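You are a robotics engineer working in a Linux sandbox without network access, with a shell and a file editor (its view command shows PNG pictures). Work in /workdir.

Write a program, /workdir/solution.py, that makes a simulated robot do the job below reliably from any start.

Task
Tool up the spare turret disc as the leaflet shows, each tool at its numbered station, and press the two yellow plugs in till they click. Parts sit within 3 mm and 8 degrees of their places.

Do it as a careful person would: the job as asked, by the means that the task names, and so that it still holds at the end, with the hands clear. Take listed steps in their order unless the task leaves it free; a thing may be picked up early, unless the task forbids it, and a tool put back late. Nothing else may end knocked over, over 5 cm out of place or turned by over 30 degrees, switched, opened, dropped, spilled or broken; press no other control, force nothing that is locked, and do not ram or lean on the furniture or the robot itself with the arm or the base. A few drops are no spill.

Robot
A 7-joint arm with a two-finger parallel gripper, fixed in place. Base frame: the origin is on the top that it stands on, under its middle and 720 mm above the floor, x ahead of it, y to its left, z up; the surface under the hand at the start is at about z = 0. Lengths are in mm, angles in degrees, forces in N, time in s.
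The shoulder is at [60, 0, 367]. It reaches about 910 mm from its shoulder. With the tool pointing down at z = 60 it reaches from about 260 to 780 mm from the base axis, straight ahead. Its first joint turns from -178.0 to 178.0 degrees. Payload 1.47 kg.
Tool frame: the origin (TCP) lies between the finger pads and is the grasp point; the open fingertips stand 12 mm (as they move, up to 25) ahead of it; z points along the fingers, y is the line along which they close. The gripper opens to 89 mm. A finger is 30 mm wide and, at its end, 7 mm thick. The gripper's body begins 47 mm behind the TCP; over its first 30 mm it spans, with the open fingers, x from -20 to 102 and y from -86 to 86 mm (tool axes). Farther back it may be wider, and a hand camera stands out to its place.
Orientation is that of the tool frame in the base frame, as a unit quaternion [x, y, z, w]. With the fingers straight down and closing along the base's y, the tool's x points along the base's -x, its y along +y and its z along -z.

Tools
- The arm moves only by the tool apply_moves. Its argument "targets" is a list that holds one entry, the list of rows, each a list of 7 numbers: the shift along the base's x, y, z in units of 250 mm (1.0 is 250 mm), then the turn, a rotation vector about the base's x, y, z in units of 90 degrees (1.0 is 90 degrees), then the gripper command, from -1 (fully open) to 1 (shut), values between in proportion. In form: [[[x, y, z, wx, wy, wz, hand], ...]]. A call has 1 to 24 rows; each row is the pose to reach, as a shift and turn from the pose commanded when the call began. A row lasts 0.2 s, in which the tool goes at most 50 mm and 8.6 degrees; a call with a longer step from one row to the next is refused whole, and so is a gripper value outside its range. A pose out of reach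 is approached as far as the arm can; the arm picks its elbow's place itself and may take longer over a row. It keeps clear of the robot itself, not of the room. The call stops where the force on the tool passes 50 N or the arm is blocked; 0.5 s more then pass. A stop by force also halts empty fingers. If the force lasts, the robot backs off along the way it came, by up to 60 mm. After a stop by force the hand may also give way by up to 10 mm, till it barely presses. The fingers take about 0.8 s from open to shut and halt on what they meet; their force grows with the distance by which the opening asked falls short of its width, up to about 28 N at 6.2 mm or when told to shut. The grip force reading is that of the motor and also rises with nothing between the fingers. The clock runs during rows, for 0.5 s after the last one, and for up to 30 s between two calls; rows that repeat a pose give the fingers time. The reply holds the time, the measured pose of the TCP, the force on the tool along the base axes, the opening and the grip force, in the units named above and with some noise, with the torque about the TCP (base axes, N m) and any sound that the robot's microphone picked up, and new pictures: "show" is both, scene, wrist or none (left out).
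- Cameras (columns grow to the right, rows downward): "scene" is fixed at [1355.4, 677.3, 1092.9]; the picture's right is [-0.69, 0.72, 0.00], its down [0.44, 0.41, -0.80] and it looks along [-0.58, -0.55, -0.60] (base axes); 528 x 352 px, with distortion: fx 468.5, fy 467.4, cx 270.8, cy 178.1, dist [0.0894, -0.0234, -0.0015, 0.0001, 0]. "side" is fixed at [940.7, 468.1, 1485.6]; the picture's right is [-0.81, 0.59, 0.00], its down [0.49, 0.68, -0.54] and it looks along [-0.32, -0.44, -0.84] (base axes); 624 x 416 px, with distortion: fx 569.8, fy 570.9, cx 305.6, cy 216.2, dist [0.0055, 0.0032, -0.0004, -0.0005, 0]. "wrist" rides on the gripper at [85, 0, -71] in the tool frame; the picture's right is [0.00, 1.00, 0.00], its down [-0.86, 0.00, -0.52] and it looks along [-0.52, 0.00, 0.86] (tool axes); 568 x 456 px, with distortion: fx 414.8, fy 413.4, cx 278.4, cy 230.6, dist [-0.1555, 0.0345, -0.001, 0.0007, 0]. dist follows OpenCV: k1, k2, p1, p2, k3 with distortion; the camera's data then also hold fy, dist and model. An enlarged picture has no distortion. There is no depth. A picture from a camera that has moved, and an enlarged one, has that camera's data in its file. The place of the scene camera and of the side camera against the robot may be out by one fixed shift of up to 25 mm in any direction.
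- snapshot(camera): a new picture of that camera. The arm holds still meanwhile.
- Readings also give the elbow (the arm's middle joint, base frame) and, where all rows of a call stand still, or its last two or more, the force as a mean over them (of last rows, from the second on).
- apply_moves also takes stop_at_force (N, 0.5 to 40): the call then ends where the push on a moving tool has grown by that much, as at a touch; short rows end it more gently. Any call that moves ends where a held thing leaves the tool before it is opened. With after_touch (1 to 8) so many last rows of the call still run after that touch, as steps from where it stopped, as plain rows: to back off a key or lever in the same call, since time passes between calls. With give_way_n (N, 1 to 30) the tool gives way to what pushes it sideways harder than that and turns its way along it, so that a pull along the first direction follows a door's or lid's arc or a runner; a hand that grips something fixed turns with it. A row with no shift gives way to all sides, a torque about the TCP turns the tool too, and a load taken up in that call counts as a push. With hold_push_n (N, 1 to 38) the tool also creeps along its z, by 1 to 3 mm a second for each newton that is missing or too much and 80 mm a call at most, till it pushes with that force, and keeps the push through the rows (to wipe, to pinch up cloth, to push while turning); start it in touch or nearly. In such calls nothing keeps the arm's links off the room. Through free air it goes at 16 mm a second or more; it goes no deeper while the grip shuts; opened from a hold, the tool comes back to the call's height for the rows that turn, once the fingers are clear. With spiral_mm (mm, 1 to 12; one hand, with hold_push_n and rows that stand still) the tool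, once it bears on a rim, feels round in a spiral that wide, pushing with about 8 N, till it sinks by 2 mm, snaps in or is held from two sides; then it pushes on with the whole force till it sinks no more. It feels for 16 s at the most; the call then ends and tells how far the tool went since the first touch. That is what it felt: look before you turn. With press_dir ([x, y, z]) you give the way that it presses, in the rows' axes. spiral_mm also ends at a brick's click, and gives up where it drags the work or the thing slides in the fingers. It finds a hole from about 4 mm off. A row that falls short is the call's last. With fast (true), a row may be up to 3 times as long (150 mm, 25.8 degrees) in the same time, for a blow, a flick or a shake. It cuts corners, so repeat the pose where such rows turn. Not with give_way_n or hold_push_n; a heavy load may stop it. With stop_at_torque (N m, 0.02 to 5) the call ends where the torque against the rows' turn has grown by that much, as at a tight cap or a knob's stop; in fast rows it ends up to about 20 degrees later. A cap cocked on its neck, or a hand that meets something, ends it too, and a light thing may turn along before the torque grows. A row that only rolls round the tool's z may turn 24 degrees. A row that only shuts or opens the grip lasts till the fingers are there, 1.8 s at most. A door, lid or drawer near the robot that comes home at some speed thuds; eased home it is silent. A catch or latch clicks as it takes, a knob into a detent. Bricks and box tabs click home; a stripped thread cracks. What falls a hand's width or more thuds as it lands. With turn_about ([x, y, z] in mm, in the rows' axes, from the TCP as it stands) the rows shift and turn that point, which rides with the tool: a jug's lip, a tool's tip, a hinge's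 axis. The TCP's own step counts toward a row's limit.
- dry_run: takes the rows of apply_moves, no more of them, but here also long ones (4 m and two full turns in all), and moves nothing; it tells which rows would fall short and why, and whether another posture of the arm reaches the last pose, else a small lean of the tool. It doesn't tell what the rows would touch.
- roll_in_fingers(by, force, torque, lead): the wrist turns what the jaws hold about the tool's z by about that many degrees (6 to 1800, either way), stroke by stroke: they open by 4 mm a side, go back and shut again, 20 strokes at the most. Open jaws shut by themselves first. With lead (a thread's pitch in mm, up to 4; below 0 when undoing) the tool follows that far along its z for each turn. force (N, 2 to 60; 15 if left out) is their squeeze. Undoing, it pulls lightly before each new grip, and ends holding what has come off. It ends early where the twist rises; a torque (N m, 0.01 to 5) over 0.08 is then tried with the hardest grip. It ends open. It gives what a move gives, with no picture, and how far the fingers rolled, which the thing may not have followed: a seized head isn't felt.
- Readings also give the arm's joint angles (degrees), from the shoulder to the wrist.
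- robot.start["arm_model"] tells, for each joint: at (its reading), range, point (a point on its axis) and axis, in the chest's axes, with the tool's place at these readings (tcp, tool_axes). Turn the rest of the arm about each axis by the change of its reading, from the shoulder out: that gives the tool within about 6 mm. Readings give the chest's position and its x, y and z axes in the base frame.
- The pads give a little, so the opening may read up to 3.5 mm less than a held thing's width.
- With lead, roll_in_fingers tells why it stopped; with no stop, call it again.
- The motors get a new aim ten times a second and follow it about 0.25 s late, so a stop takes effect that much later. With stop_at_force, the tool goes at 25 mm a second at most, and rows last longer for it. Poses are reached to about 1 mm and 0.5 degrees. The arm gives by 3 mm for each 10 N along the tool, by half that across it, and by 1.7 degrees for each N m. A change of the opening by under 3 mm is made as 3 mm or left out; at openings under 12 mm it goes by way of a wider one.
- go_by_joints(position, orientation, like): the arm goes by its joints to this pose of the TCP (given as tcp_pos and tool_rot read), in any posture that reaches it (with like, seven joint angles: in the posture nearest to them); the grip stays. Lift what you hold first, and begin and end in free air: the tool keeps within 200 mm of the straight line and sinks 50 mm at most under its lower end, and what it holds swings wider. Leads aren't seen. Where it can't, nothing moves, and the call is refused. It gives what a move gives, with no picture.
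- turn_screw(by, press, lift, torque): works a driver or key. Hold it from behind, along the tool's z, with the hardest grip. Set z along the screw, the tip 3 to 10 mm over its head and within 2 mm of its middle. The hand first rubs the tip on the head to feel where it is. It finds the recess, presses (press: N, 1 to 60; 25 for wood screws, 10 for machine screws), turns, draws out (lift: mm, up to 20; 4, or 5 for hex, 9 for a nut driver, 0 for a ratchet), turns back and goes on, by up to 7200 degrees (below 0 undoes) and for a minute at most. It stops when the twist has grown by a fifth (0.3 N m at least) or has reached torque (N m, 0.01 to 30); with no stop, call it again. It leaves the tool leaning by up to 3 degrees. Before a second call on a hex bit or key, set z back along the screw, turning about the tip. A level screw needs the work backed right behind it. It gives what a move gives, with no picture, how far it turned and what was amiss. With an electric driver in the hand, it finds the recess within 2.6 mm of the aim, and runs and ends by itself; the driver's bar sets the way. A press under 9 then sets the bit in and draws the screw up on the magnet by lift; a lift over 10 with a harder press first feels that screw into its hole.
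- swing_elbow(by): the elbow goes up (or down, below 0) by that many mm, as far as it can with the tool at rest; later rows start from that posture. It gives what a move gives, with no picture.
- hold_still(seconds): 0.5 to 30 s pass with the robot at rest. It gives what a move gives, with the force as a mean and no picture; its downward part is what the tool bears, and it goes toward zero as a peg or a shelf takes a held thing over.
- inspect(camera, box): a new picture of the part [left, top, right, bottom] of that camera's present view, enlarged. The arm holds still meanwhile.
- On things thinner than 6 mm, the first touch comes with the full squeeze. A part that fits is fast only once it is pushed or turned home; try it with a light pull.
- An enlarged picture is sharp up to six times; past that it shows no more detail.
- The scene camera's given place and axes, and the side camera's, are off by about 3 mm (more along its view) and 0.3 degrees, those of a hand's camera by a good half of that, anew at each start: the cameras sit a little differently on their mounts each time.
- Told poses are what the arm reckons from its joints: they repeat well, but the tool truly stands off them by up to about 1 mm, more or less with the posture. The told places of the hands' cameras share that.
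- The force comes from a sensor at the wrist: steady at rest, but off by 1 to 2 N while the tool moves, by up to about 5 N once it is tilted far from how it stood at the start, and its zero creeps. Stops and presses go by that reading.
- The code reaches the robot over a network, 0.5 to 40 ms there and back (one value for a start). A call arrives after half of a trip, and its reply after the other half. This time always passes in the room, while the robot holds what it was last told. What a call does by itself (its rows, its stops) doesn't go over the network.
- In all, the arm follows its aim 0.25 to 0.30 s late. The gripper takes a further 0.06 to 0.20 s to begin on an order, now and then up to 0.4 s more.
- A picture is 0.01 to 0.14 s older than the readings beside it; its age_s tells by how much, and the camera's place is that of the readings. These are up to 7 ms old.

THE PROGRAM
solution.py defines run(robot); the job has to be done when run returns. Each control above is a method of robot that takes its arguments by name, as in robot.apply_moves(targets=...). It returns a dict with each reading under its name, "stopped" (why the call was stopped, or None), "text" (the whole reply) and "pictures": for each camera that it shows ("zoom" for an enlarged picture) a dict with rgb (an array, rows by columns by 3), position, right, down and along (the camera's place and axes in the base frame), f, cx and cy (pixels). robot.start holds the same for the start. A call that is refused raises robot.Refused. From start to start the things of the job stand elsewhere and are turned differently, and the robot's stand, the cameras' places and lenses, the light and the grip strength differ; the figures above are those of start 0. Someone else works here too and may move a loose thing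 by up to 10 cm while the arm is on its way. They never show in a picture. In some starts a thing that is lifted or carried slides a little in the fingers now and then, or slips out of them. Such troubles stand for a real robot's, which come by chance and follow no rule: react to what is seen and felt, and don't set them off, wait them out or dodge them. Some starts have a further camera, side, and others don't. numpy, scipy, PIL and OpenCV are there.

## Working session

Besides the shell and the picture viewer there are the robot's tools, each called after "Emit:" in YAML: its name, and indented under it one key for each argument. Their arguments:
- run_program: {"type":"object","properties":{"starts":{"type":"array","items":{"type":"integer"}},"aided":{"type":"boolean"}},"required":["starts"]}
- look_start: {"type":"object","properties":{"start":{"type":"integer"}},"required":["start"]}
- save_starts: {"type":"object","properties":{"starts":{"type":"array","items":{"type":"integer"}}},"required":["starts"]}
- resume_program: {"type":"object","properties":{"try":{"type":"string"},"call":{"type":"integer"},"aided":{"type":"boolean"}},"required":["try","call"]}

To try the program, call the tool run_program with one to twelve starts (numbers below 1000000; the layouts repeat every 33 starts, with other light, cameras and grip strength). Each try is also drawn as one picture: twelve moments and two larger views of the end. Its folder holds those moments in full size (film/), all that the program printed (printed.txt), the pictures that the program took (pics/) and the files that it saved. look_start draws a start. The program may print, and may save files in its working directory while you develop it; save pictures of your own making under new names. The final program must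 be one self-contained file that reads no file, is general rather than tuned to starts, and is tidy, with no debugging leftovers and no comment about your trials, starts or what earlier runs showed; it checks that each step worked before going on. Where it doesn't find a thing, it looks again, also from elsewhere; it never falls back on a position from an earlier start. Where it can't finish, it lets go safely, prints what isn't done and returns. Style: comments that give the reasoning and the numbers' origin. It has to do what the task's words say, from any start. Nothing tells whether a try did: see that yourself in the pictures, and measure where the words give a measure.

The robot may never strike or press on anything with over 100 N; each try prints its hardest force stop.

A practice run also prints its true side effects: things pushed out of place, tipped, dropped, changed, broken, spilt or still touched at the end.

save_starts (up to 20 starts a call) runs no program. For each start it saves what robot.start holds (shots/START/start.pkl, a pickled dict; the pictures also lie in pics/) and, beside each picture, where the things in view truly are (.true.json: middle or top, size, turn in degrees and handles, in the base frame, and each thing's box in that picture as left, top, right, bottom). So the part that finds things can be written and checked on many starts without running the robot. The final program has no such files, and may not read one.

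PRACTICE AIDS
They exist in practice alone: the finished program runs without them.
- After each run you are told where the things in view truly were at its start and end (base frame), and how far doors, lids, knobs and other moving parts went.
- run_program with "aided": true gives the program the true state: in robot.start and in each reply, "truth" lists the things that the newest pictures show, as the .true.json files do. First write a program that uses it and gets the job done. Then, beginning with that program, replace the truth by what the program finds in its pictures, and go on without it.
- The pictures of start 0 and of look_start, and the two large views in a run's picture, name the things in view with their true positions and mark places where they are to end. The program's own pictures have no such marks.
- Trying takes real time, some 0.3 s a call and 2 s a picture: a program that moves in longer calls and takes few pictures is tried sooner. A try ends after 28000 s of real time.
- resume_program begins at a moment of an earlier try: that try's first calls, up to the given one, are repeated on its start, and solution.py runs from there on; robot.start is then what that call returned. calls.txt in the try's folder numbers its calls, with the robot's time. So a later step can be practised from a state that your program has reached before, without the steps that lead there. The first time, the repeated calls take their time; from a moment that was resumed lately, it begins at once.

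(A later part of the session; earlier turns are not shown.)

```bash
cd /workdir && cat src/50_plan.py
```

```text
# ------------------------------------------------------------------ planning

# Choices are ranked by a cost: 1 is about what leaning the hand by 60 degrees is worth.

class Space:
    """The free room over the bench, with these bodies on it.  Nothing moves sideways below `floor`."""

    def __init__(self, kinematics, bodies, floor):
        self.kinematics, self.floor = kinematics, floor
        self.relief = lru_cache(lambda margin: Relief(bodies, margin))

    def lift_for_arm(self, joints):
        """How much too low the forearm is, taken as 110 mm thick."""
        return 55 - self.relief(55).room(self.kinematics.forearm(joints))

    def lift_to_cross(self, tools, joints, cloud):
        """How much too low these poses are for moving sideways."""
        points = place(tools, cloud)
        return np.max([25 - self.relief(14).room(points), self.floor - points[..., 2].min(1),
                       self.lift_for_arm(joints) + 20], axis=0)

    def postures(self, tools, guess=None):
        """The postures for these poses and their costs, which rise toward the limits and are infinite beyond."""
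        joints, reached = self.kinematics.solve(tools, guess)
        spare = np.minimum(joints - self.kinematics.low, self.kinematics.high - joints)
        cost = 0.4 * np.exp(-spare / 15).sum(1) + 0.3 * ((joints[:, [2, 4, 6]] / [60, 90, 160]) ** 2).sum(1)
        return joints, np.where(reached & (self.lift_for_arm(joints) < 0), cost, np.inf)

    def viewpoints(self, about, joints, random):
        """Two poses and postures from which the camera has a close and open view of a place, from two sides."""
        yaw, pitch, distance = grid(np.arange(0, 360, 20) + 20 * random.random(), range(-15, 61, 15), (235, 290, 370)).T
        cameras = hand_rot(yaw, pitch) @ CAMERA_MOUNT[:3, :3]
        backs = -cameras[:, :, 2]
        tools = pose(about + backs * distance[:, None], cameras) @ inverse(CAMERA_MOUNT)
        postures, cost = self.postures(tools)
        cost[self.lift_to_cross(tools, postures, hand_shape(OPEN).shell[::3]) > 0] = np.inf
        sights = about + ring(15, 0, n=6)[:, None] + backs[:, None, None] * np.arange(50, 235, 12)[:, None]
        cost += 4 * (self.relief(3).room(sights) < 0).mean(1) + distance / 70 + abs(angle_between(backs, Z) - 32) / 25
        for _ in range(2):
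            k = np.argmin(cost + abs(postures - joints).max(1) / 100)
            if np.isfinite(cost[k]):
                joints = postures[k]
                yield tools[k], joints
                cost += np.maximum(42 - angle_between(backs, backs[k]), 0) / 8

    def free_spots(self, table, near):
        """A few places on the table, well apart, with room all round and in easy reach."""
        spots = cells_over((-700, -700), (700, 700), 20).reshape(-1, 2)
        spots = np.column_stack([spots, np.zeros(len(spots))])
        spots = spots[table.shape.distance(place(inverse(table.pose), spots + ring(90, -1, n=8)[:, None])).max(0) < 0]
        crowding = sum((self.relief(14).under(spots[:, None] + ring(r, 0)) > 1).mean(1) * weight
                       for r, weight in ((15, 1000), (40, 1000), (65, 10), (90, 3), (130, 1)))
        cost = crowding + abs(norm((spots - self.kinematics.shoulder)[:, :2]) - 450) / 150 + norm(spots - near) / 500
        for _ in range(3):
            spot = spots[cost.argmin()]
            yield spot
            cost[norm(spots - spot) < 120] += 100


@lru_cache(None)
def grasps_on(kind, hold):
    """Poses of the tool in the part's frame that take it by this hold, and the cost of each.

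    A good grasp has its contact spread wide, near the pads' middle and near the part's centre of weight,
    and does not show the part to the camera end on, for it would then hide both its foot and its hole.
    """
    frame = pose(hold.points.mean(0), swing(Y, hold.axis))
    contacts, outside = place(inverse(frame), hold.points), place(inverse(frame), kind.shell)
    proud = thinned(outside[abs(outside[:, 1]) > hold.width / 2 + 0.6] * [1, 0, 1], 2)
    weight = place(inverse(frame), kind.skin[0].mean(0)) * [1, 0, 1]
    across, _, along = abs(contacts).max(0)
    tips = grid(*(np.arange(-n, n + 1) * step for n, step in ((7, 2 + across / 10), (0, 0), (11, 1.5 + along / 11))))
    poses, costs = [], []
    for yaw, pitch in grid([0] if kind.turned and hold.axis is Y else [0, 180], np.arange(-180, 180, 7.5)):
        R = hand_rot(yaw, pitch)
        on_pad, beside = ((points - tips[:, None]) @ R for points in (contacts, proud))
        # The pads are 30 by 38 mm; their outer 1.5 mm are not counted on.
        touching = (abs(on_pad[..., 0]) < 13.5) & (abs(on_pad[..., 2] + 19) < 17.5)
        good = (touching.sum(1) >= 4) & ~((abs(beside[..., 0]) < 16.5) & (beside[..., 2] < 1.5)).any(1)
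        share = touching[good] / touching[good].sum(1, keepdims=True)
        centre = share @ contacts
        spread = 1.5 + (share * norm(contacts - centre[:, None])).sum(1)
        x, _, z = ((centre - tips[good]) @ R).T
        costs.append((4 + 0.08 * norm(centre - weight)) / spread + (x / 20) ** 2 + ((z + 15) / 22) ** 2)
        poses.append(frame @ pose(tips[good] - finger_tip(hold.width) * R[:, 2], R))
    poses = np.concatenate(poses)
    off_axis = angle_between(unit(place(poses, CAMERA_MOUNT[:3, 3]) - kind.middle), Z)
    return poses, np.concatenate(costs) + 0.7 * np.exp(-(off_axis / 14) ** 2)


@dataclass
class Reach:
    """The hand at a part: its pose and posture, its opening when off the part, and how far it stops short."""
    part: Body
    tool: np.ndarray
    joints: np.ndarray
    gap: float
    short: float


class Site:
    """A part where it is or is to be, and how well the hand can get at it there with each grasp.

    With `may_drop` the hand may let go that much above: the part is in its hole by then and slides home.
    """
    # Play between finger and part, room kept round other things, and the cost of making do with so little.
    FITS = [(9, 7, 0.0), (5, 3, 0.4), (2.5, 1, 1.5)]
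    STEEPEST = 68

    def __init__(self, space, part, may_drop=0, headroom=1.5):
        self.space, self.part, self.may_drop, self.headroom = space, part, may_drop, headroom
        self.itself = Relief([part], 1)
        self.known = {}

    def frames(self, hold):
        """The part's pose, and those that a turned part can as well be thought to have."""
        rolls = np.zeros(1)
        if self.part.shape.turned and hold.axis is Y:
            up = self.part.pose[2, :3]
            rolls = np.arange(0, 360, 15) if abs(up[2]) > 0.97 else heading(up) + np.array([0, 180])
        return self.part.pose @ pose(rot=turn(Z, rolls))

    def lean_cost(self, tools):
        """The hand comes straight down, so the fingers have to close along a fairly level line."""
        lean = angle_between(tools[..., :3, 2], -Z)
        return np.where((lean < self.STEEPEST) & (abs(tools[..., 2, 1]) < 0.55), (lean / 60) ** 2, np.inf)

    def least_costs(self, hold):
        """What each grasp costs here at the very least."""
        frames = self.frames(hold)
        tools = frames[::len(frames) // 4 or 1, None] @ grasps_on(self.part.shape, hold)[0]
        tips = place(tools, grid((-15, 15), [0], [finger_tip(hold.width)]))
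        return np.where(tips[..., 2].min(-1) > 1, self.lean_cost(tools), np.inf).min(0)

    def shortfall(self, tools, width, gap, margin, mind_part=True):
        """How much higher each pose would have to be for the hand to keep its headroom over other things."""
        hand = hand_shape(round(gap))
        short = np.zeros(len(tools))
        for cloud in (hand.corners, hand.shell):
            left = np.flatnonzero(short <= self.may_drop)
            for some in in_lots(left, 50):
                points = place(tools[some], cloud)
                # The tips swing forward as they close.
                ahead = max(finger_tip(width) - finger_tip(gap), 0) * tools[some, None, :3, 2]
                short[some] = np.maximum(self.headroom - self.space.relief(margin).room(points + ahead), 0)
                short[some[mind_part & (self.itself.room(points) < 0)]] = np.inf
        return short

    def rate(self, hold, numbers):
        """The cost here of each of these grasps, and the reach that goes with it."""
        new = [k for k in numbers if (hold, k) not in self.known]
        if new:
            frames = self.frames(hold)
            tools = (frames @ grasps_on(self.part.shape, hold)[0][new, None]).reshape(-1, 4, 4)
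            lean = self.lean_cost(tools)
            fit, short, gap = np.full((3, len(tools)), np.inf)
            overhang = 26 * abs(tools[:, 2, 1]).min()  # of a slanting side over the pad that is to go under it
            for play, margin, cost in self.FITS:
                left = np.flatnonzero(np.isfinite(lean) & (fit > cost))
                opening = min(hold.width + 2 * (play + overhang), OPEN)
                above = self.shortfall(tools[left], hold.width, opening, margin)
                costs = np.where(above <= self.may_drop, cost + 0.1 * above, np.inf)
                better = costs < fit[left]
                fit[left[better]], short[left[better]], gap[left[better]] = costs[better], above[better], opening
            left, joints = np.flatnonzero(np.isfinite(fit)), np.zeros((len(tools), 7))
            if len(left):
                joints[left], cost = self.space.postures(raised(tools[left], short[left]))
                fit[left] += lean[left] + np.maximum(cost, self.space.postures(raised(tools[left], 80), joints[left])[1])
            for k, j in zip(new, fit.reshape(len(new), -1).argmin(1) + len(frames) * np.arange(len(new))):
                part = Body(self.part.shape, frames[j % len(frames)])
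                self.known[hold, k] = fit[j], Reach(part, tools[j], joints[j], gap[j], short[j])
        return [self.known[hold, k] for k in numbers]


@dataclass
class Transfer:
    cost: float
    hold: Hold = None
    start: Reach = None
    end: Reach = None


def best_transfer(start, end, whim, most=9.0):
    """The cheapest way to take a part from one site to another in one grasp.

    Grasps are tried in the order of their least costs, till no better one can come.  `whim` adds
    to the costs, so that a second attempt need not repeat the first.
    """
    best = Transfer(most)
    for hold in start.part.shape.holds:
        own = grasps_on(start.part.shape, hold)[1]
        own = own + whim(len(own))
        least = own + start.least_costs(hold) + end.least_costs(hold) + 0.3
        order = np.argsort(least)[:np.isfinite(least).sum()]
        while len(order) and least[order[0]] < best.cost:
            size = 24 if best.hold else 60
            numbers, order = order[:size], order[size:]
            starts = {k: rated for k, rated in zip(numbers, start.rate(hold, numbers)) if own[k] + rated[0] < best.cost}
            for (k, (there, taking)), (cost, leaving) in zip(starts.items(), end.rate(hold, list(starts))):
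                if own[k] + there + cost < best.cost:
                    best = Transfer(own[k] + there + cost, hold, taking, leaving)
            if best.hold and len(order) and least[order[0]] > best.cost - 1.0:
                break
    return best if best.hold else Transfer(np.inf)


def best_shove(space, part, table, whim):
    """How the shut fingers can push a part to where it lies freer: their first pose, its posture and their shift.

    None if there is no such way.
    """
    points, heart = place(part.pose, part.shape.shell), place(part.pose, part.shape.heart)
    ways, lengths = grid(heading(part.pose[:3, 2]) + np.arange(0, 360, 15), (35, 60, 95, 140)).T
    alongs = turn(Z, ways) @ X
    shifts = alongs * lengths[:, None]
    crowding = sum(space.relief(margin).room(points + shifts[:, None]) < -3 for margin in (3, 7, 14, 25))
    costs = crowding + lengths / 100 + whim(len(ways)) + norm(heart + shifts - space.kinematics.shoulder) / 300
    hand, itself = hand_shape(0).shell, Relief([part], 2)
    for k in np.argsort(costs):
        path = np.linspace(0, 1, 18)[:, None, None] * (shifts[k] + 8 * alongs[k])
        on_table = table.shape.distance(place(inverse(table.pose), (heart + 1.5 * shifts[k]) * [1, 1, 0] - Z)) < 0
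        if crowding[k] > 2 or not on_table or space.relief(-4).room(points + path).min() < -4:
            continue
        # The fingers are 30 mm thick either way.  They start 8 mm behind it and pass 3 mm over what it lies on.
        behind = heart + (((points - heart) @ alongs[k]).min() - 23) * alongs[k]
        behind[2] = max(points[:, 2].min(), 0) + 3 + finger_tip(0)
        for aside in (0, 6, -6, 12, -12):
            tools = pose(behind + aside * np.cross(Z, alongs[k]), hand_rot(ways[k] + np.arange(0, 360, 90)))
            joints, cost = space.postures(tools)
            cost += space.postures(pose(shifts[k]) @ tools, joints)[1] + space.postures(raised(tools, 80), joints)[1]
            for j in np.argsort(cost)[:np.isfinite(cost).sum()]:
                cloud = place(tools[j], hand)
                if itself.room(cloud) > 0 and space.relief(1).room(cloud + path).min() > 0:
                    return tools[j], joints[j], path[-1, 0]
    return None
```

```bash
cd /workdir && cat src/60_job.py
```

```text
# ------------------------------------------------------------------- the job

@dataclass(frozen=True)
class Seat:
    """A part's place: the height of its foot when home, and that of the mouth of the hole that it goes in."""
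    kind: Kind
    station: int
    foot: float
    mouth: float
    socket: "Seat" = None  # the seat of the part that has that hole; None for the disc itself

    @property
    def depth(self):
        return self.mouth - self.foot

    def __str__(self):
        return f"{self.kind.name} at station {self.station}"


def leaflet_steps():
    """The seats in the leaflet's order; the tool list tells which tool goes where."""
    tools = {5: COUNTERSINK, 1: SPOT_DRILL, 7: TAP, 3: TWIST_DRILL}  # the short ones first
    plugs = [Seat(PLUG, k, 36, DISC_TOP) for k in (4, 8)]
    squares = [Seat(SQUARE, k, 20, DISC_TOP) for k in (2, 6)]
    rounds = [Seat(ROUND, k, 20, DISC_TOP) for k in tools]
    sleeves = [Seat(SLEEVE, holder.station, 58, 84, holder) for holder in rounds]
    return plugs + squares + rounds + sleeves + [Seat(tools[s.station], s.station, 56, 96, s) for s in sleeves]


SEATS = leaflet_steps()


class Job:
    def __init__(self, robot):
        self.arm, self.scene = Arm(robot), Scene()
        self.random = np.random.default_rng(0)
        self.surveys = 0
        self.setbacks = []  # where parts were when an attempt on them failed
        self.pressed = set()  # the seats whose plugs have clicked

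    def space(self, but=None):
        """The hand keeps above any part that may have been overlooked (87 mm at the most).  When all
        are accounted for, a part is carried as low as it can be, for it has less far to fall."""
        held = self.arm.held
        known = Counter(body.shape for body in self.scene.bodies() + [held] * bool(held))
        overlooked = any(known[kind] < kind.count for kind in KINDS)
        return Space(self.arm.kinematics, self.scene.bodies(but), 30 if held and not overlooked else 95)

    def go(self, tool, joints=None):
        self.arm.travel(tool, self.arm.kinematics.solve(tool[None], joints)[0][0], self.space())

    # Looking

    def survey(self):
        """Pictures of the whole bench from two arcs high above it, from other places each time."""
        shift = wrap(self.surveys * 137.5) / 12
        self.surveys += 1
        self.arm.opening = OPEN
        inner = [(way, 400, 600, 15) for way in (-135, -90, -45, 0, 45)]
        outer = [(way, 600, 560, 28) for way in range(50, -131, -30)]
        pictures = []
        for way, radius, height, pitch in inner[1:] + outer + inner[:1]:
            R = hand_rot(way + shift, pitch)
            eye = self.arm.kinematics.shoulder * [1, 1, 0] + turn(Z, way + shift) @ (radius, 0, height)
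            self.go(pose(eye - R @ CAMERA_MOUNT[:3, 3], R))
            pictures.append(self.arm.look())
        return pictures

    def study_disc(self, height):
        """Pictures of the disc from three sides."""
        self.arm.opening = OPEN
        above, pictures = self.scene.disc.pose[:3, 3] + height * Z, []
        for side in (-120, 0, 120):
            self.go(pose(above, hand_rot(heading(above - self.arm.kinematics.shoulder) + side)))
            pictures.append(self.arm.look())
        return pictures

    def get_bearings(self):
        """Finds the fixtures, the disc's numbers, the camera's true seat and the parts."""
        scene, pictures = self.scene, []
        self.arm.rise(100)
        for _ in range(3):
            pictures += self.survey()
            if scene.find_fixtures(pictures):
                break
        if not scene.disc:
            raise Trouble("the turret disc was not found")
        close = self.study_disc(250)
        disc = seat_camera(pictures[::2] + close, scene.disc, lambda: scene.windows(close, scene.disc))
        note("disc z", disc.pose[2, 3]) #dev
        scene.disc, lead = read_numbers(Body(DISC, raised(disc.pose, -disc.pose[2, 3])), close)
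        note("disc", scene.disc.pose[:3, 3], heading(scene.disc.pose[:3, 0]), lead, self.arm.camera.seat[:3, 3]) #dev
        if lead < 0.1:  # a clear reading leads by about 0.3
            scene.disc, _ = read_numbers(scene.disc, self.study_disc(200))
        scene.refit_fixtures(pictures + close)
        scene.find_parts(pictures + close, scene.cells(4))
        keep(self, "survey", pictures + close, scene.disc.middle) #dev
        report(self, "survey") #dev

    def look_closely(self, about, reach=100):
        self.arm.opening = OPEN
        pictures = []
        for tool, joints in self.space().viewpoints(about, self.arm.joints, self.random):
            self.go(tool, joints)
            pictures.append(self.arm.look())
        keep(self, "close", pictures, about) #dev
        if pictures:
            self.scene.revise(pictures, cells_over(about - reach, about + reach, 4))
        self.claim_seats()
        report(self, "close", about, 60) #dev

    def search(self, kind):
        """Looks over the whole bench afresh, and then closely at the grey things, on which steel hardly shows."""
        scene, pictures = self.scene, self.survey()
        keep(self, "search", pictures, self.scene.disc.middle) #dev
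        scene.revise(pictures, scene.cells(4))
        report(self, "search") #dev
        for fixture in scene.firm():
            if fixture.shape in (TOOL_RACK, HOLDER_RACK, DISC) and not self.candidates(kind):
                self.look_closely(fixture.middle + 30 * Z, fixture.shape.radius)

    def setbacks_at(self, part):
        return sum(norm((spot - part.middle)[:2]) < 40 for spot in self.setbacks)

    def is_on_disc(self, part):
        return norm((part.middle - self.scene.disc.middle)[:2]) < 125

    def candidates(self, kind):
        """The loose parts of a kind, and any that has fallen on the disc, where it would soon be fenced in."""
        return [part for part in self.scene.loose
                if (part.shape is kind or self.is_on_disc(part)) and self.setbacks_at(part) < 5]

    def find(self, kind):
        """The candidate to take next, just seen from close by; None if there is none."""
        def awkwardness(part):
            crowd = sum(norm(other.middle - part.middle) < 80 for other in self.scene.loose)
            doubt = 10 * max(0.5 - part.agreement, 0)
            return 3 * self.setbacks_at(part) + (part.pose[2, 2] < 0.9) + crowd + doubt - 7 * self.is_on_disc(part)

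        for _ in range(6):
            if not self.candidates(kind):
                break
            about = min(self.candidates(kind), key=awkwardness).middle
            self.look_closely(about)
            near = [part for part in self.candidates(kind) if norm(part.middle - about) < 40]
            if near:
                return min(near, key=awkwardness)
        return None

    # Keeping track of the seats

    def home(self, seat):
        """The seat's part as it is to be: square holders with the tip outward."""
        T = self.scene.disc.pose @ pose(on_disc(seat.station), turn(Z, 45 * (seat.station - 1)))
        if seat.socket:
            T[:2, 3] = self.scene.seated[seat.socket].pose[:2, 3]
        T[2, 3] = seat.foot
        return Body(seat.kind, T)

    def is_due(self, seat):
        return seat not in self.scene.seated and (not seat.socket or seat.socket in self.scene.seated)

    def claim_seats(self):
        """Counts as seated the loose parts that are seen to be home, within the task's 3 mm and 8 degrees."""
        for seat in SEATS:
            if self.is_due(seat) and (seat.kind is not PLUG or seat in self.pressed):
                home = self.home(seat)
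                for part in [body for body in self.scene.loose if body.shape is seat.kind]:
                    axes = [2] if seat.kind.turned else [0, 2]
                    if norm(part.middle - home.middle) < 2.8 and angle_between(part.pose.T[axes, :3], home.pose.T[axes, :3]).max() < 6:
                        self.scene.loose.remove(part)
                        self.scene.seated[seat] = home
                        note("claimed", seat) #dev
                        break

    def doubt(self, seat):
        """Takes a seat's part and those in it for loose, till a close look has shown where they are."""
        about = self.scene.seated[seat].middle
        for other in SEATS[SEATS.index(seat):]:
            if other.station == seat.station and other in self.scene.seated:
                self.scene.loose.append(self.scene.seated.pop(other))
        self.look_closely(about)

    def check_seats(self):
        """Looks at the whole disc once more, for a part may have been disturbed since it was seated."""
        pictures = self.study_disc(290)
        keep(self, "final", pictures, self.scene.disc.middle) #dev
        for seat in SEATS:
            part = self.scene.seated.get(seat)
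            if part:
                agreement, _ = agreement_of(part, self.scene.windows(pictures, part))
                note("final", seat, agreement, truth_near(part.pose)) #dev
                if agreement < 0.15:
                    self.doubt(seat)

    # Planning

    def seat_site(self, seat, space):
        """A part is let go only when 12 mm of it are in the hole.  The hand then springs by up to 2 mm."""
        return Site(space, self.home(seat), seat.depth - 12, headroom=3.5)

    def whim(self, part):
        return lambda count: 0.3 * self.setbacks_at(part) * self.random.random(count)

    def table_sites(self, kind, space):
        """For each of a few free spots: the sites of a part standing there, or lying there in several ways."""
        for spot in space.free_spots(self.scene.table, self.scene.disc.middle):
            poses = [pose(spot, turn(Z, yaw) @ rest) @ pose(-kind.middle) for rest in kind.rests
                     for yaw in range(0, 360, 360 if kind.turned and rest[2, 2] > 0.99 else 45) if rest[2, 2] > 0.99 or abs(rest[2, 2]) < 0.6]
            yield [Site(space, Body(kind, raised(T, -place(T, kind.corners)[:, 2].min()))) for T in poses]

    def plan(self, part, seat=None):
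        """A transfer of the part to its seat or, failing that, to a spot where it can be taken better; and which it is.

        Without a seat, the part is only to be put out of the way.
        """
        space, whim = self.space(but=part), self.whim(part)
        start, end = Site(space, part), seat and self.seat_site(seat, space)
        best = direct = best_transfer(start, end, whim) if seat else Transfer(np.inf)
        least = direct.cost
        note("direct", direct.cost) #dev
        for sites in self.table_sites(part.shape, space):
            if least < (7 if best is direct else 10):
                break
            for between in sites:
                first = best_transfer(start, between, whim, min(least - 2, 9))
                cost = first.cost + (min(best_transfer(between, end, whim).cost, 12) if seat and first.hold else 2)
                if cost < least:
                    best, least = first, cost
            note("by way of the table", best.cost, least) #dev
        return best, best is direct

    # Handling

    def pick(self, part, transfer):
        arm, reach, name = self.arm, transfer.start, part.shape.name
        grasp = inverse(reach.part.pose) @ reach.tool
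        note("grasp", transfer.hold.width, grasp[:3, 3], "lean", angle_between(reach.tool[:3, 2], -Z), angle_between(transfer.end.tool[:3, 2], -Z), "gap", reach.gap, transfer.end.gap, "short", transfer.end.short, reach.joints, transfer.end.joints) #dev
        arm.opening = reach.gap
        self.go(raised(reach.tool, 80), reach.joints)
        # A last look, for the part may have been moved meanwhile.
        picture = arm.look()
        keep(self, "hover", [picture], part.middle) #dev
        windows, seen = self.scene.windows([picture], part), reach.part
        if windows:
            seen, matched, _ = fit_edges(seen, windows, (1.5, 1.5, 0, 0, 0, 2), (6, 4, 3, 2))
            agreement, area = agreement_of(seen, windows)
            note("hover", seen.middle - part.middle, matched, agreement, area, truth_near(pose(part.middle))) #dev
            if area > 100 and agreement < 0.4 * part.agreement and matched < 0.25 and not self.setbacks_at(part):
                raise Trouble(f"the {name} is no longer where it was")
        tool = seen.pose @ grasp
        arm.follow(np.array([raised(tool, 65), tool]), stop_at_force=7)
        if not arm.is_at(tool):
            raise Trouble(f"the hand met something on its way down to the {name}")
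        off = place(inverse(arm.tool), tool[:3, 3]) * [1, 0, 1]
        arm.set_gap(0)
        note("gap", arm.gap, off) #dev
        if not -4 < arm.gap - transfer.hold.width < 2:  # the pads give a little
            arm.set_gap(reach.gap)
            raise Trouble(f"the fingers did not get hold of the {name}")
        self.scene.loose.remove(part)
        arm.held = Body(part.shape, pose(off) @ inverse(grasp))
        arm.rise(35)

    def see_held(self, picture):
        """Finds how the part really sits in the fingers.

        One picture hardly shows a shift along its line of sight.  So the fit is free only in what the
        part's weight can do to it: a slide downward, and a swing between the pads.
        """
        arm, tool = self.arm, picture.hand.pose
        kind, expected = arm.held.shape, tool @ arm.held.pose
        middle, axis = place(expected, kind.middle), tool[:3, 1]
        windows = windows_on([picture], self.scene.bodies(), middle - 15 * Z, kind.radius + 35)
        pinch = place(tool, (finger_tip(arm.gap) - 12) * Z)
        slide = np.concatenate([unit(axis * axis[2] - Z), np.zeros(3)])
        swung = np.concatenate([np.radians(np.cross(axis, middle - pinch)), axis])
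        slack = np.column_stack([np.kron(np.eye(2), tool[:3, :3])[:, :4] * (0.8, 0.4, 0.8, 0.3), 1.5 * slide, 2 * swung])
        fits = []
        for down, angle in grid(np.arange(0, arm.grip_left(), 4), (0, -6, 6, -13, 13, -22, 22, -33, 33)):
            guess = Body(kind, nudged(pose(down * slide[:3]) @ expected, pinch, np.append(np.zeros(3), angle * axis)))
            part, matched, matches = fit_edges(guess, windows, slack, (7, 5, 3, 2))
            # Only a clearly better match shows that it has moved; a real slide makes it 1.5 to 3 times as good.
            handicap = 1.27 + (down + abs(angle)) / 250 if fits else 1
            fits.append(((matches + 15) * (1 + agreement_of(part, windows)[0]) / handicap, part))
            if len(fits) == 1: first = (matched, agreement_of(part, windows)) #dev
            if len(fits) == 1 and matched > 0.8:
                break
        _, part = max(fits, key=lambda fit: fit[0])
        note("held", first, "choice", np.argmax([f[0] for f in fits]), max(f[0] for f in fits) / fits[0][0], "moved", part.middle - middle, rotation_vector((part.pose @ inverse(expected))[:3, :3]) @ axis, "ERR", truth_error(part)) #dev
        arm.held = Body(kind, inverse(tool) @ part.pose)
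        return part

    def see_hole(self, seat, picture, part):
        """The middle of the seat's hole, as this picture shows it."""
        scene, mouth = self.scene, self.home(seat).pose[:3, 3]
        socket = scene.seated[seat.socket] if seat.socket else scene.disc
        windows = windows_on([picture], [*scene.bodies(but=socket), part], socket.middle, socket.shape.radius + 20)
        if windows:
            fitted, matched, _ = fit_edges(socket, windows, (0.8, 0.8, 0, 0, 0, 0.2), (5, 4, 3, 2))
            note("hole", place(fitted.pose @ inverse(socket.pose), mouth) - mouth, matched, agreement_of(fitted, windows)) #dev
            mouth = place(fitted.pose @ inverse(socket.pose), mouth)
        return mouth[:2]

    def insert(self, seat, transfer):
        """Puts the held part into its hole and tells whether it was felt to go right home."""
        arm, reach = self.arm, transfer.end
        goal = reach.part.pose.copy()

        def left():
            return (arm.tool @ arm.held.pose)[2, 3] - seat.foot

        site = self.seat_site(seat, self.space())
        self.go(raised(goal, seat.depth + 25 + arm.sag()) @ inverse(arm.held.pose), reach.joints)
        for _ in range(4):
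            for above in (10, 5):
                picture = arm.look()
                keep(self, "held", [picture], goal[:3, 3]) #dev
                goal[:2, 3] = self.see_hole(seat, picture, self.see_held(picture))
                # The part may sit otherwise than planned, and the hand have to stop elsewhere.
                tool = goal @ inverse(arm.held.pose)
                short = site.shortfall(tool[None], transfer.hold.width, transfer.hold.width + 10, 1, False)[0]
                if short > site.may_drop + 4:
                    raise Trouble(f"the {seat.kind.name} has turned too far in the fingers")
                arm.follow(raised(tool, seat.depth + above), stop_at_force=8)
            note("aim", (arm.tool @ arm.held.pose - goal)[:2, 3], "short", short, arm.stopped or "") #dev
            arm.sink(left() - (short if short > 1 else -3), 8)
            note("left", left(), truth_near(goal)) #dev
            if left() > seat.depth + 3:
                # It has met the rim sooner than it should: it hangs that much lower than it seemed to.
                arm.held = Body(seat.kind, inverse(arm.tool) @ raised(arm.tool @ arm.held.pose, seat.depth - left()))
            elif left() > seat.depth - 4:
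                arm.push(8, spiral_mm=4)
                note("left after spiral", left()) #dev
            if left() < seat.depth - 4:
                break
            arm.rise(20)
        else:
            raise Trouble(f"the {seat.kind.name} did not find its hole")
        # Twisting frees a part that sticks, and lets a square holder's pin find its hole.
        for swing_by in (3, 6):
            if seat.kind is not PLUG and left() > short + 2:
                arm.push(8, swing_by * np.array([0.5, 1, 0.5, 0, -0.5, -1, -0.5, 0, 0, 0]), give_way_n=2,
                         turn_about=((goal - arm.tool)[:3, 3] * [1, 1, 0]).tolist())
                note("left after twist", left()) #dev
        return abs(left()) < 2.5 and short <= 1

    def press(self, seat):
        """Presses a plug that stands in its hole, and tells whether it is home.

        Shut fingertips on its flat top right it if it is cocked, as long as the hand gives way sideways.
        """
        arm, plug = self.arm, self.scene.seated[seat]
        site, top = Site(self.space(but=plug), plug), seat.foot + PLUG.length + finger_tip(0)
        tools = pose((*plug.middle[:2], top), hand_rot(np.arange(0, 360, 15)))
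        joints, cost = site.space.postures(tools)
        cost += abs(joints - arm.joints).max(1) / 100 + 10 * site.shortfall(tools, 0, 0, 5, False)
        if cost.min() > 10:
            return False
        arm.opening, clicks = 0, arm.clicks
        self.go(raised(tools[cost.argmin()], 20), joints[cost.argmin()])
        arm.sink(24, 4)
        for force in (22, 28, 28) if arm.stopped else ():  # push fits take up to 24 N
            arm.push(force, give_way_n=2)
            note("pressed", arm.tool[2, 3] - top, arm.clicks - clicks) #dev
            if arm.tool[2, 3] < top + 1.5:
                break
        # It stands 5 mm proud till it clicks.
        home = abs(arm.tool[2, 3] - top) < (2.5 if arm.clicks > clicks else 1.5)
        arm.rise(50)
        arm.set_gap(40)
        return home

    def seat_part(self, seat, transfer):
        self.pressed.discard(seat)
        felt_home = self.insert(seat, transfer)
        self.let_go(transfer.end.gap)
        part = self.scene.seated[seat] = self.home(seat)
        if seat.kind is PLUG:
            felt_home = self.press(seat)
            self.pressed |= {seat} if felt_home else set()
        picture = self.arm.look()
        keep(self, "after", [picture], part.middle) #dev
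        agreement, area = agreement_of(part, self.scene.windows([picture], part))
        note("after", felt_home, agreement, area, truth_near(part.pose)) #dev
        if not felt_home or agreement < 0.25:
            self.doubt(seat)

    def let_go(self, gap):
        self.arm.held = None
        self.arm.set_gap(gap)
        self.arm.follow(raised(self.arm.tool, 75), pace=0.5)

    def set_down(self, reach):
        arm = self.arm
        self.go(raised(reach.part.pose, 40 + arm.sag()) @ inverse(arm.held.pose), reach.joints)
        picture = arm.look()
        keep(self, "held", [picture], reach.part.middle) #dev
        self.see_held(picture)
        arm.follow(raised(reach.part.pose, 12) @ inverse(arm.held.pose), stop_at_force=8)
        arm.sink((arm.tool @ arm.held.pose - reach.part.pose)[2, 3] + 6, 4)
        self.scene.loose.append(Body(arm.held.shape, arm.tool @ arm.held.pose))
        self.let_go(reach.gap)

    def put_aside(self):
        """Sets the held part down on a free spot as it hangs, turned with the arm's first joint."""
        arm = self.arm
        spot = next(self.space().free_spots(self.scene.table, self.scene.disc.middle))
        shoulder, T = arm.kinematics.shoulder, arm.tool @ arm.held.pose
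        T = pose(spot, turn(Z, heading(spot - shoulder) - heading(T[:3, 3] - shoulder)) @ T[:3, :3]) @ pose(-arm.held.shape.middle)
        part = Body(arm.held.shape, raised(T, -place(T, arm.held.shape.corners)[:, 2].min()))
        self.set_down(Reach(part, None, None, min(arm.gap + 18, OPEN), 0))

    def move_away(self, part):
        """Sets a loose part down on a free spot, and tells whether the hand could get at it."""
        transfer, _ = self.plan(part)
        if transfer.hold:
            self.pick(part, transfer)
            self.set_down(transfer.end)
        return bool(transfer.hold)

    def shove(self, part):
        """Pushes a part away from what hems it in, and tells whether there was a way to."""
        arm, way = self.arm, best_shove(self.space(but=part), part, self.scene.table, self.whim(part))
        note("shove", way and way[2]) #dev
        if way:
            tool, joints, shift = way
            arm.opening = 0
            self.go(raised(tool, 80), joints)
            arm.follow(tool, stop_at_force=6)
            if arm.is_at(tool):
                arm.follow(pose(shift) @ tool, stop_at_force=8)  # the heaviest part weighs 5 N
            pushed = (arm.tool - tool)[:3, 3] * [1, 1, 0]
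            arm.follow(pose(-0.05 * pushed) @ arm.tool)
            arm.rise(80)
            self.setbacks.append(part.middle)
            self.look_closely(part.middle + 0.7 * pushed)
        return bool(way)

    def make_way(self, part):
        """Frees a part that the hand can't get at: from other parts if they are the trouble, else by a push."""
        alone = Site(Space(self.arm.kinematics, self.scene.firm(), 0), part)
        others = [other for other in self.scene.loose if other is not part and norm(other.middle - part.middle) < 100]
        others.sort(key=lambda other: norm(other.middle - part.middle))
        hemmed_in = best_transfer(alone, alone, self.whim(part)).hold
        if not (hemmed_in and any(map(self.move_away, others)) or self.shove(part)):
            raise Trouble(f"the hand can't get at the {part.shape.name}")

    # The whole

    def attempt(self, seat, part):
        """One grasp toward getting this part into this seat or, if it is of another kind, out of the way."""
        transfer, direct = self.plan(part, seat if part.shape is seat.kind else None)
        others = Relief([other for other in self.scene.loose if other is not part], 2)
        if not transfer.hold:
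            self.make_way(part)
        elif not direct:
            self.pick(part, transfer)
            self.set_down(transfer.end)
        elif others.room(place(self.home(seat).pose, seat.kind.shell)) > 0:
            self.pick(part, transfer)
            self.seat_part(seat, transfer)
        else:
            raise Trouble("another part lies in the way")

    def recover(self, trouble):
        """Gets the hand free and empty, and looks for a part that has fallen."""
        for _ in range(3):
            try:
                self.arm.rise(50)
                if self.arm.held:
                    self.put_aside()
                if trouble.fell_at is not None:
                    self.look_closely(trouble.fell_at * [1, 1, 0] + 30 * Z)
                return
            except Trouble as further:
                note("FURTHER TROUBLE", further) #dev
                trouble = further if further.fell_at is not None else trouble

    def fill(self, seat):
        searches = 0
        for _ in range(12):
            if not self.is_due(seat):
                return
            note("====", seat) #dev
            part = None
            try:
                part = self.find(seat.kind)
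                if not self.is_due(seat) or not part and searches == 2:
                    return
                if part:
                    self.attempt(seat, part)
                else:
                    searches += 1
                    self.search(seat.kind)
            except Trouble as trouble:
                print(f"{seat}: {trouble}")
                note("TROUBLE", trouble) #dev
                self.setbacks += [part.middle] if part else []
                self.recover(trouble)

    def work(self):
        self.get_bearings()
        for _ in range(2):
            for seat in SEATS:
                self.fill(seat)
            self.check_seats()
            if len(self.scene.seated) == len(SEATS):
                break


def run(robot):
    job = Job(robot)
    try:
        job.work()
    except Trouble as trouble:
        print(f"Stopped: {trouble}")
        job.recover(trouble)
    missing = [str(seat) for seat in SEATS if seat not in job.scene.seated]
    print("Not done: " + ", ".join(missing) if missing else "The disc is tooled up.")
```

```bash
cd /workdir && cat src/40_arm.py src/90_dev.py t29.py
```

```text
# ------------------------------------------------------------------- the arm

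OPEN = 89.0


def hand_rot(yaw, pitch=0.0):
    """Fingers down with the camera's side toward `yaw`; `pitch` swings the fingers toward that side."""
    return turn(Z, yaw) @ turn(Y, -pitch) @ np.diag([1.0, -1.0, -1.0])


class Kinematics:
    """Forward and inverse kinematics of the told arm model, for many postures at once."""

    def __init__(self, start):
        model = start["arm_model"]
        chest = pose(start["chest position"], np.transpose(start["chest axes"]))
        self.zero = np.array(model["at"])
        self.points = place(chest, model["point"])
        self.axes = unit(np.array(model["axis"]) @ chest[:3, :3].T)
        self.tool = chest @ pose(model["tcp"], Rotation.from_matrix(np.transpose(model["tool_axes"])).as_matrix())
        self.shoulder = self.points[0]
        # Well inside the joints' ranges; the elbow stays bent (it is straight at 23 degrees), the
        # upper arm leans back only a little, and the hand stays off the forearm.
        self.low = np.array([-170, -55, -90, 40, -140, -65, -163])
        self.high = np.array([170, 100, 90, 173, 140, 135, 163])

    def links(self, joints):
        """How each link has moved from the model's posture: one pose for each posture and joint."""
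        turns = np.radians(joints - self.zero)[..., None] * self.axes
        T = np.zeros((*joints.shape, 4, 4))
        T[..., :3, :3] = Rotation.from_rotvec(turns.reshape(-1, 3)).as_matrix().reshape(*joints.shape, 3, 3)
        T[..., :3, 3] = self.points - (T[..., :3, :3] @ self.points[..., None])[..., 0]
        T[..., 3, 3] = 1
        for k in range(1, 7):
            T[:, k] = T[:, k - 1] @ T[:, k]
        return T

    def forward(self, joints):
        return self.links(joints)[:, -1] @ self.tool

    def forearm(self, joints):
        """Points along the middle of the arm, from the elbow over the wrist to the flange."""
        links = self.links(joints)
        elbow, wrist, flange = (place(links[:, k], self.points[k]) for k in (3, 5, 6))
        return np.concatenate([np.linspace(elbow, wrist, 8, axis=1), np.linspace(wrist, flange, 3, axis=1)], axis=1)

    def plain_posture(self, tools):
        """A first guess: the arm in one upright plane, elbow up, the last joint making the turn."""
        out = heading(tools[:, :3, 3] - 200 * tools[:, :3, 2] - self.shoulder)
        untilted = Rotation.from_matrix(tools[:, :3, :3] @ hand_rot(0)).as_quat()
        yaw = 2 * np.degrees(np.arctan2(untilted[:, 2], untilted[:, 3]))
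        joints = np.tile([0.0, 15, 0, 110, 0, 50, 0], (len(tools), 1))
        joints[:, 0], joints[:, 6] = out, wrap(out - yaw)
        return joints

    def solve(self, tools, guess=None):
        """Postures for a stack of tool poses, and which of them are true and within the limits."""
        joints = self.plain_posture(tools) if guess is None else np.broadcast_to(guess, (len(tools), 7)).copy()
        lever = 250.0  # mm that weigh as much as a radian
        for step in range(24):
            links = self.links(joints)
            now = links[:, -1] @ self.tool
            miss = np.hstack([(tools - now)[:, :3, 3] / lever,
                              np.radians(rotation_vector(tools[:, :3, :3] @ np.swapaxes(now[:, :3, :3], 1, 2)))])
            axes = (links[..., :3, :3] @ self.axes[..., None])[..., 0]
            points = (links[..., :3, :3] @ self.points[..., None])[..., 0] + links[..., :3, 3]
            J = np.concatenate([np.cross(axes, now[:, None, :3, 3] - points) / lever, axes], axis=2)
            # The spare freedom goes to keeping the two twisting joints near their middles.
            ease = -np.radians(joints) * [0, 0, 0.5, 0, 0.25, 0, 0] * (step < 16)
            rest = miss - (ease[:, None] @ J)[:, 0]
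            damping = np.eye(6) * (0.02 if step < 8 else 0.001)
            change = ease + (J @ np.linalg.solve(np.swapaxes(J, 1, 2) @ J + damping, rest[..., None]))[..., 0]
            joints += np.degrees(change) / np.maximum(1, abs(change).max(1, keepdims=True) / 0.5)
            joints[:, 3] = np.maximum(joints[:, 3], 30)
        return joints, (norm(miss) < 0.004) & ((joints > self.low) & (joints < self.high)).all(1)


class Trouble(Exception):
    """A step did not work out; the job goes on from what is then seen."""

    def __init__(self, what, fell_at=None):
        super().__init__(what)
        self.fell_at = fell_at


class Arm:
    """The robot's controls in terms of poses, with its newest readings."""

    def __init__(self, robot):
        self.robot, self.kinematics = robot, Kinematics(robot.start)
        self.camera = Camera(robot.start["pictures"]["wrist"])
        self.opening = OPEN  # the gap last asked for
        self.held = None  # the part between the fingers, as a body in the tool frame
        self.clicks = 0
        self._note(robot.start)

    def _note(self, reply):
        self.tool = pose(reply["tcp_pos"], Rotation.from_quat(reply["tool_rot"]).as_matrix())
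        self.joints, self.gap = np.array(reply["joint angles"]), reply["finger_gap"]
        self.stopped = reply["stopped"]
        self.clicks += bool(re.search("heard:.*(snap|click)", reply["text"]))

    def _rows(self, shifts, turns, **options):
        rows = np.column_stack([shifts / 250, turns / 90, np.full(len(shifts), 1 - 2 * self.opening / OPEN)])
        self._note(self.robot.apply_moves(targets=[rows.tolist()], **options))
        if self.held and (self.gap < 8 or "left the tool" in str(self.stopped)):
            lost, self.held = self.held, None
            raise Trouble(f"the {lost.shape.name} slipped out of the fingers", place(self.tool, lost.middle))

    def follow(self, poses, pace=0.86, **options):
        """Goes through these poses on straight lines, in rows of that share of the longest allowed."""
        way = np.concatenate([self.tool[None], poses.reshape(-1, 4, 4)])
        rots = Rotation.from_matrix(way[:, :3, :3])
        turns = np.degrees((rots[1:] * rots[:-1].inv()).magnitude())
        steps = np.maximum(norm(np.diff(way[:, :3, 3], axis=0)) / 50, turns / 8.6) / pace
        gone = np.concatenate([[0], np.cumsum(steps + 1e-6)])
        stops = np.linspace(0, gone[-1], int(gone[-1]) + 2)[1:]
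        stops = np.append(stops, [gone[-1]] * (not options))  # a row more lets the arm catch up
        rows = pose(np.column_stack([np.interp(stops, gone, c) for c in way[:, :3, 3].T]), Slerp(gone, rots)(stops).as_matrix())
        for some in in_lots(rows, 20):
            self._rows((some - self.tool)[:, :3, 3], rotation_vector(some[:, :3, :3] @ self.tool[:3, :3].T), **options)
            if self.stopped:
                break

    def sink(self, by, force):
        """Goes straight down, slowly, but no farther than till it pushes with that force."""
        self.follow(raised(self.tool, -by), pace=0.06, stop_at_force=force)  # 15 mm/s, for the stop comes late

    def rise(self, by):
        self.follow(raised(self.tool, by), pace=0.3)

    def push(self, force, twists=(0,) * 8, **options):
        """Pushes straight down with that force, twisting row by row to these angles."""
        turns = np.outer(twists, Z)
        self._rows(0 * turns, turns, hold_push_n=force, press_dir=[0, 0, -1], **options)

    def set_gap(self, gap):
        self.opening = gap
        self._rows(np.zeros((1, 3)), np.zeros((1, 3)))

    def look(self):
        return Picture(self.camera, self.robot.snapshot(camera="wrist")["pictures"]["wrist"], self.gap)

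    def grip_left(self):
        """How far the held part can slide down before it leaves the fingers."""
        tips = place(self.tool, grid((-15, 15), [0], [finger_tip(self.gap)]))
        return max(place(self.tool @ self.held.pose, self.held.shape.corners)[:, 2].max() - tips[:, 2].min(), 1)

    def sag(self):
        """The room kept under the held part beyond the usual 25 mm: a drill can slide by 40 mm and still be held."""
        return np.clip(self.grip_left() - 20, 0, 25)

    def is_at(self, tool):
        return norm((tool - self.tool)[:3, 3]) < 5 and norm(rotation_vector(tool[:3, :3] @ self.tool[:3, :3].T)) < 3

    def _go_by_joints(self, tool, joints):
        """Rows let the elbow drift aside; this move also brings it back."""
        try:
            self._note(self.robot.go_by_joints(position=tool[:3, 3].tolist(), like=joints.tolist(),
                                               orientation=Rotation.from_matrix(tool[:3, :3]).as_quat().tolist()))
        except self.robot.Refused:
            note("refused", joints) #dev
            return False
        return True

    def travel(self, tool, joints, space):
        """Goes to a pose the way that the joints would, lifted as far as it takes to pass over everything.

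        The arm cuts corners, so rising, crossing and sinking are calls of their own.
        """
        postures = np.linspace(self.joints, joints, 48)
        way = self.kinematics.forward(postures)
        way[0], way[-1] = self.tool, tool
        needs = [space.lift_to_cross(way, postures, hand_shape(round(gap)).shell)
                 for gap in (self.gap, max(self.opening, self.gap))]
        if self.held:
            needs.append(space.lift_to_cross(way, postures, place(self.held.pose, self.held.shape.shell)) + self.sag())
        need = cv2.dilate(np.max(needs, axis=0, initial=0), np.ones((5, 1))).ravel()
        way = raised(way, np.minimum(np.maximum.accumulate(need), np.maximum.accumulate(need[::-1])[::-1]))
        if way[0, 2, 3] > self.tool[2, 3] + 3:
            self.follow(way[0])
        drifted = abs(self.joints[2]) > 25 and not self.held and need.max() < 10
        if not (drifted and self._go_by_joints(tool, joints)):
            self.follow(way[1:])
        if not (self.is_at(way[-1]) or self.is_at(tool)):
            raise Trouble(f"the arm did not get there ({self.stopped})")
        if self.tool[2, 3] > tool[2, 3] + 5:
            self.follow(tool)


# ---- development recorder (not in the final program)
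import pickle, time, traceback, os
WATCHDOG = 1300; _LOG = None; _STATE = dict(t=0, truth={}, n=0, calls=0, t0=time.time())
SH = {'round': ROUND, 'brass': SLEEVE, 'spot': SPOT_DRILL, 'twist': TWIST_DRILL, 'countersink': COUNTERSINK, 'thread': TAP, 'square': SQUARE, 'yellow': PLUG}
SHAPES = dict(MOUNT=MOUNT, DISC=DISC, HOLDER_RACK=HOLDER_RACK, TOOL_RACK=TOOL_RACK, LEAFLET=LEAFLET, TOOL_LIST=TOOL_LIST, **{k.name: k for k in KINDS})
def _fmt(a):
    if isinstance(a, np.ndarray): return '[' + ' '.join(('%.0f' if a.size == 7 else '%.1f') % v for v in a.ravel()) + ']'
    if isinstance(a, (float, np.floating)): return '%.2f' % a
    if isinstance(a, tuple): return '(' + ' '.join(map(_fmt, a)) + ')'
    return str(a)
def note(*args):
    if _LOG: print('%3d %6.1f' % (_STATE['calls'], _STATE['t']), *map(_fmt, args), file=_LOG, flush=True)
def truth_near(T):
    th = [t for t in _STATE.get('last', []) if t['name'].split()[0] in SH and norm((np.array(t['centre']) - T[:3, 3])[:2]) < 30]
    return ' '.join('%s%s y%d T%d' % (t['name'][:6], t['centre'], t['yaw'], t['tilt']) for t in th)
def truth_error(b):
    th = [t for t in _STATE.get('last', []) if SH.get(t['name'].split()[0]) is b.shape and norm(b.middle - t['centre']) < 30]
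    return ' '.join('%s T%d/%d' % (_fmt(b.middle - t['centre']), angle_between(b.pose[:3, 2], Z), t['tilt']) for t in th)
def _pack(b):
    name = [k for k, v in SHAPES.items() if v is b.shape]
    return (name[0] if name else b.shape.corners.max(0), b.pose)
def keep(job, tag, pictures, about):
    if not _LOG: return
    sc = job.scene; _STATE['n'] += 1
    d = dict(tag=tag, about=about, seat=job.arm.camera.seat, wood=np.median(job.arm.camera.woods, axis=0), shots=[(p.number, p.gap) for p in pictures], fixtures=[_pack(b) for b in sc.fixtures], disc=sc.disc and sc.disc.pose,
             loose=[_pack(b) for b in sc.loose], seated=[_pack(b) for b in sc.seated.values()], held=job.arm.held and _pack(job.arm.held), truth=list(_STATE['truth'].values()), tool=job.arm.tool, joints=job.arm.joints, calls=_STATE['calls'])
    os.makedirs('kept', exist_ok=True); pickle.dump(d, open('kept/%03d_%s.pkl' % (_STATE['n'], tag), 'wb'))
    note('kept', _STATE['n'], tag, 'pics', [p.number for p in pictures])
def compare(loose, th, allp=False):
    out = []; left = list(loose)
    for t in th:
        S = SH.get(t['name'].split()[0])
        if S is None: continue
        b = min(left, key=lambda b: norm(b.middle - t['centre']), default=None)
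        if b is None or norm(b.middle - t['centre']) > 35: out.append('MISSING %s %s T%d' % (S.name, t['centre'], t['tilt'])); continue
        left.remove(b); tilt = angle_between(b.pose[:3, 2], Z); e = b.middle - t['centre']
        dy = 0 if S.turned or t['tilt'] > 20 else wrap(heading(b.pose[:3, 0]) - t['yaw'])
        if allp or b.shape is not S or norm(e) > 3.5 or abs(tilt - t['tilt']) > 9 or abs(dy) > 6:
            out.append('%s%s %s e%s T%d/%d dy%.0f %s' % ('' if b.shape is S else 'WRONG ' + b.shape.name + ' for ', S.name, np.int_(t['centre']), _fmt(e), tilt, t['tilt'], dy, _fmt(getattr(b, 'note', 0))))
    return out + ['EXTRA %s %s T%d %s' % (b.shape.name, _fmt(b.middle), angle_between(b.pose[:3, 2], Z), _fmt(getattr(b, 'note', 0))) for b in left]
def report(job, tag, about=np.zeros(3), reach=9999):
    sc = job.scene; near = lambda p: norm((p - about)[:2]) < reach
    B = [b for b in sc.loose + list(sc.seated.values()) if near(b.middle)]
    for line in compare(B, [t for t in _STATE['truth'].values() if near(np.array(t['centre']))], reach < 999): note('   ', tag, line)
class _Recorder:
    def __init__(s, robot): s.r = robot; s.start = robot.start; s.Refused = robot.Refused
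    def __getattr__(s, name):
        def call(**kw):
            if _STATE['t'] > WATCHDOG: raise SystemError('watchdog')
            r = getattr(s.r, name)(**kw); _STATE['calls'] += 1; _STATE['t'] = r.get('time', _STATE['t'])
            if r.get('truth') and r.get('pictures'):
                _STATE['last'] = r['truth']
                if _STATE.get('moved'): _STATE['truth'] = {}; _STATE['moved'] = False
                for t in r['truth']: _STATE['truth'][t['name'], tuple(np.int_(t['centre']) // 6)] = t
            if name == 'go_by_joints': print('%3d %6.1f' % (_STATE['calls'], _STATE['t']), 'joints', _fmt(np.array(kw['like'])), _fmt(np.array(r['joint angles'])), _fmt(np.array(r['tcp_pos']) - kw['position']), r['stopped'] or '', file=_STATE['moves'], flush=True)
            if name == 'apply_moves':
                opts = {k: v for k, v in kw.items() if k != 'targets'}; rows = np.array(kw['targets'][0])
                if rows[0, 6] > 0.99: _STATE['moved'] = True
                extra = [l for l in r['text'].split('\n') if l.split(':')[0] not in ('time', 'tcp_pos', 'tool_rot', 'wrist_force', 'moment', 'finger_gap', 'grasp_force', 'joint angles', 'elbow', 'chest position', 'chest axes', 'mean force', "joints allow a turn about the tool's z of")]
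                print('%3d %6.1f' % (_STATE['calls'], _STATE['t']), len(rows), _fmt(rows[-1, :3] * 250), _fmt(rows[-1, 3:6] * 90), opts or '', '->', r['tcp_pos'], r['wrist_force'], r['finger_gap'], _fmt(np.array(r['joint angles'])), *extra, file=_STATE['moves'], flush=True)
                if extra and not (len(extra) == 1 and ('as much as was asked' in extra[0] or 'stops so far' in extra[0])): note('  ..', *extra)
            return r
        return call
_look = Arm.look
def _look_dev(self):
    p = _look(self); _STATE['pics'] = p.number = _STATE.get('pics', 0) + 1; p.gap = self.gap
    return p
Arm.look = _look_dev
_run = run
def run(robot):
    global _LOG
    _LOG = open('log.txt', 'w'); _STATE['moves'] = open('moves.txt', 'w')
    try: _run(_Recorder(robot))
    except Exception:
        note('CRASH', traceback.format_exc()); print(traceback.format_exc()[-600:])
    import resource
    note('end: real', time.time() - _STATE['t0'], 'cpu', time.process_time(), 'MB', resource.getrusage(0).ru_maxrss // 1024)
# shove planning on parts lying along walls / on the disc
from devlib import *
half=int(sys.argv[1]); rnd=np.random.default_rng(half+10*int(os.environ.get('SEED',0)))
run,st=(('025_start31',31),('025_start5',5))[half]
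sc,pics,d=kept(run,1); del pics; sc.loose=[]; j=offline_job(sc,st)
for n in range(int(os.environ.get('N',10))):
    K=[SPOT_DRILL,TAP,TWIST_DRILL,COUNTERSINK,ROUND,SLEEVE][rnd.integers(6)]
    seats=[s for s in SEATS if s.kind is K]; seat=seats[rnd.integers(len(seats))]; sc.seated={}
    for s in SEATS[:SEATS.index(seat)]: sc.seated[s]=j.home(s)
    F=[f for f in sc.firm() if f.shape in (DISC,TOOL_RACK,HOLDER_RACK,LEAFLET,MOUNT)]; f=F[rnd.integers(len(F))]
    G=Relief(sc.firm(),0); rest=[r for r in K.rests if abs(r[2,2])<.3][0]
    for tries in range(500):   # roll it toward the fixture till it touches
        a=heading(f.pose[:3,0])+rnd.choice([0,90,180,270])+rnd.normal()*2; u=turn(Z,a)@X; v=np.cross(Z,u)
        R=turn(Z,a+rnd.choice([90,-90])-heading(rest[:,2]))@rest; T0=pose(f.middle*[1,1,0]+v*rnd.uniform(-90,90),R)@pose(-K.middle); T0=raised(T0,-place(T0,K.shell)[:,2].min())
        for r in range(60,300):
            T=pose(u*r)@T0
            if G.room(place(T,K.shell))>-.5: break
        else: continue
        if sc.table.shape.distance(place(inverse(sc.table.pose),place(T,K.middle)*[1,1,0]-Z))<0 and norm(place(T,K.middle)-[60,0,0])<730: break
    part=Body(K,T); out=[]; t0=time.process_time(); at=part.middle
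    for step in range(6):
        sc.loose=[part]; tr,direct=j.plan(part,seat)
        if not tr.hold:
            w=best_shove(j.space(but=part),part,sc.table,j.whim(part))
            if not w: out.append('STUCK'); break
            out.append('shove%d/%d'%(norm(w[2]),wrap(heading(w[2])-heading(part.pose[:3,2])))); part=Body(K,pose(w[2]-8*unit(w[2]))@part.pose); continue
        out.append('%s%d(%.1f)'%('' if direct else 'table T%d '%angle_between(tr.end.part.pose[:3,2],Z),tr.hold.width,tr.cost))
        if direct: break
        part=tr.end.part
    else: out.append('LOOP')
    print(st,K.name[:6],[k for k,v in SHAPES.items() if v is f.shape][0],at[:2].round(),'r%d'%norm(at-[60,0,0]),*out,'%.0fs'%(time.process_time()-t0),flush=True)
```

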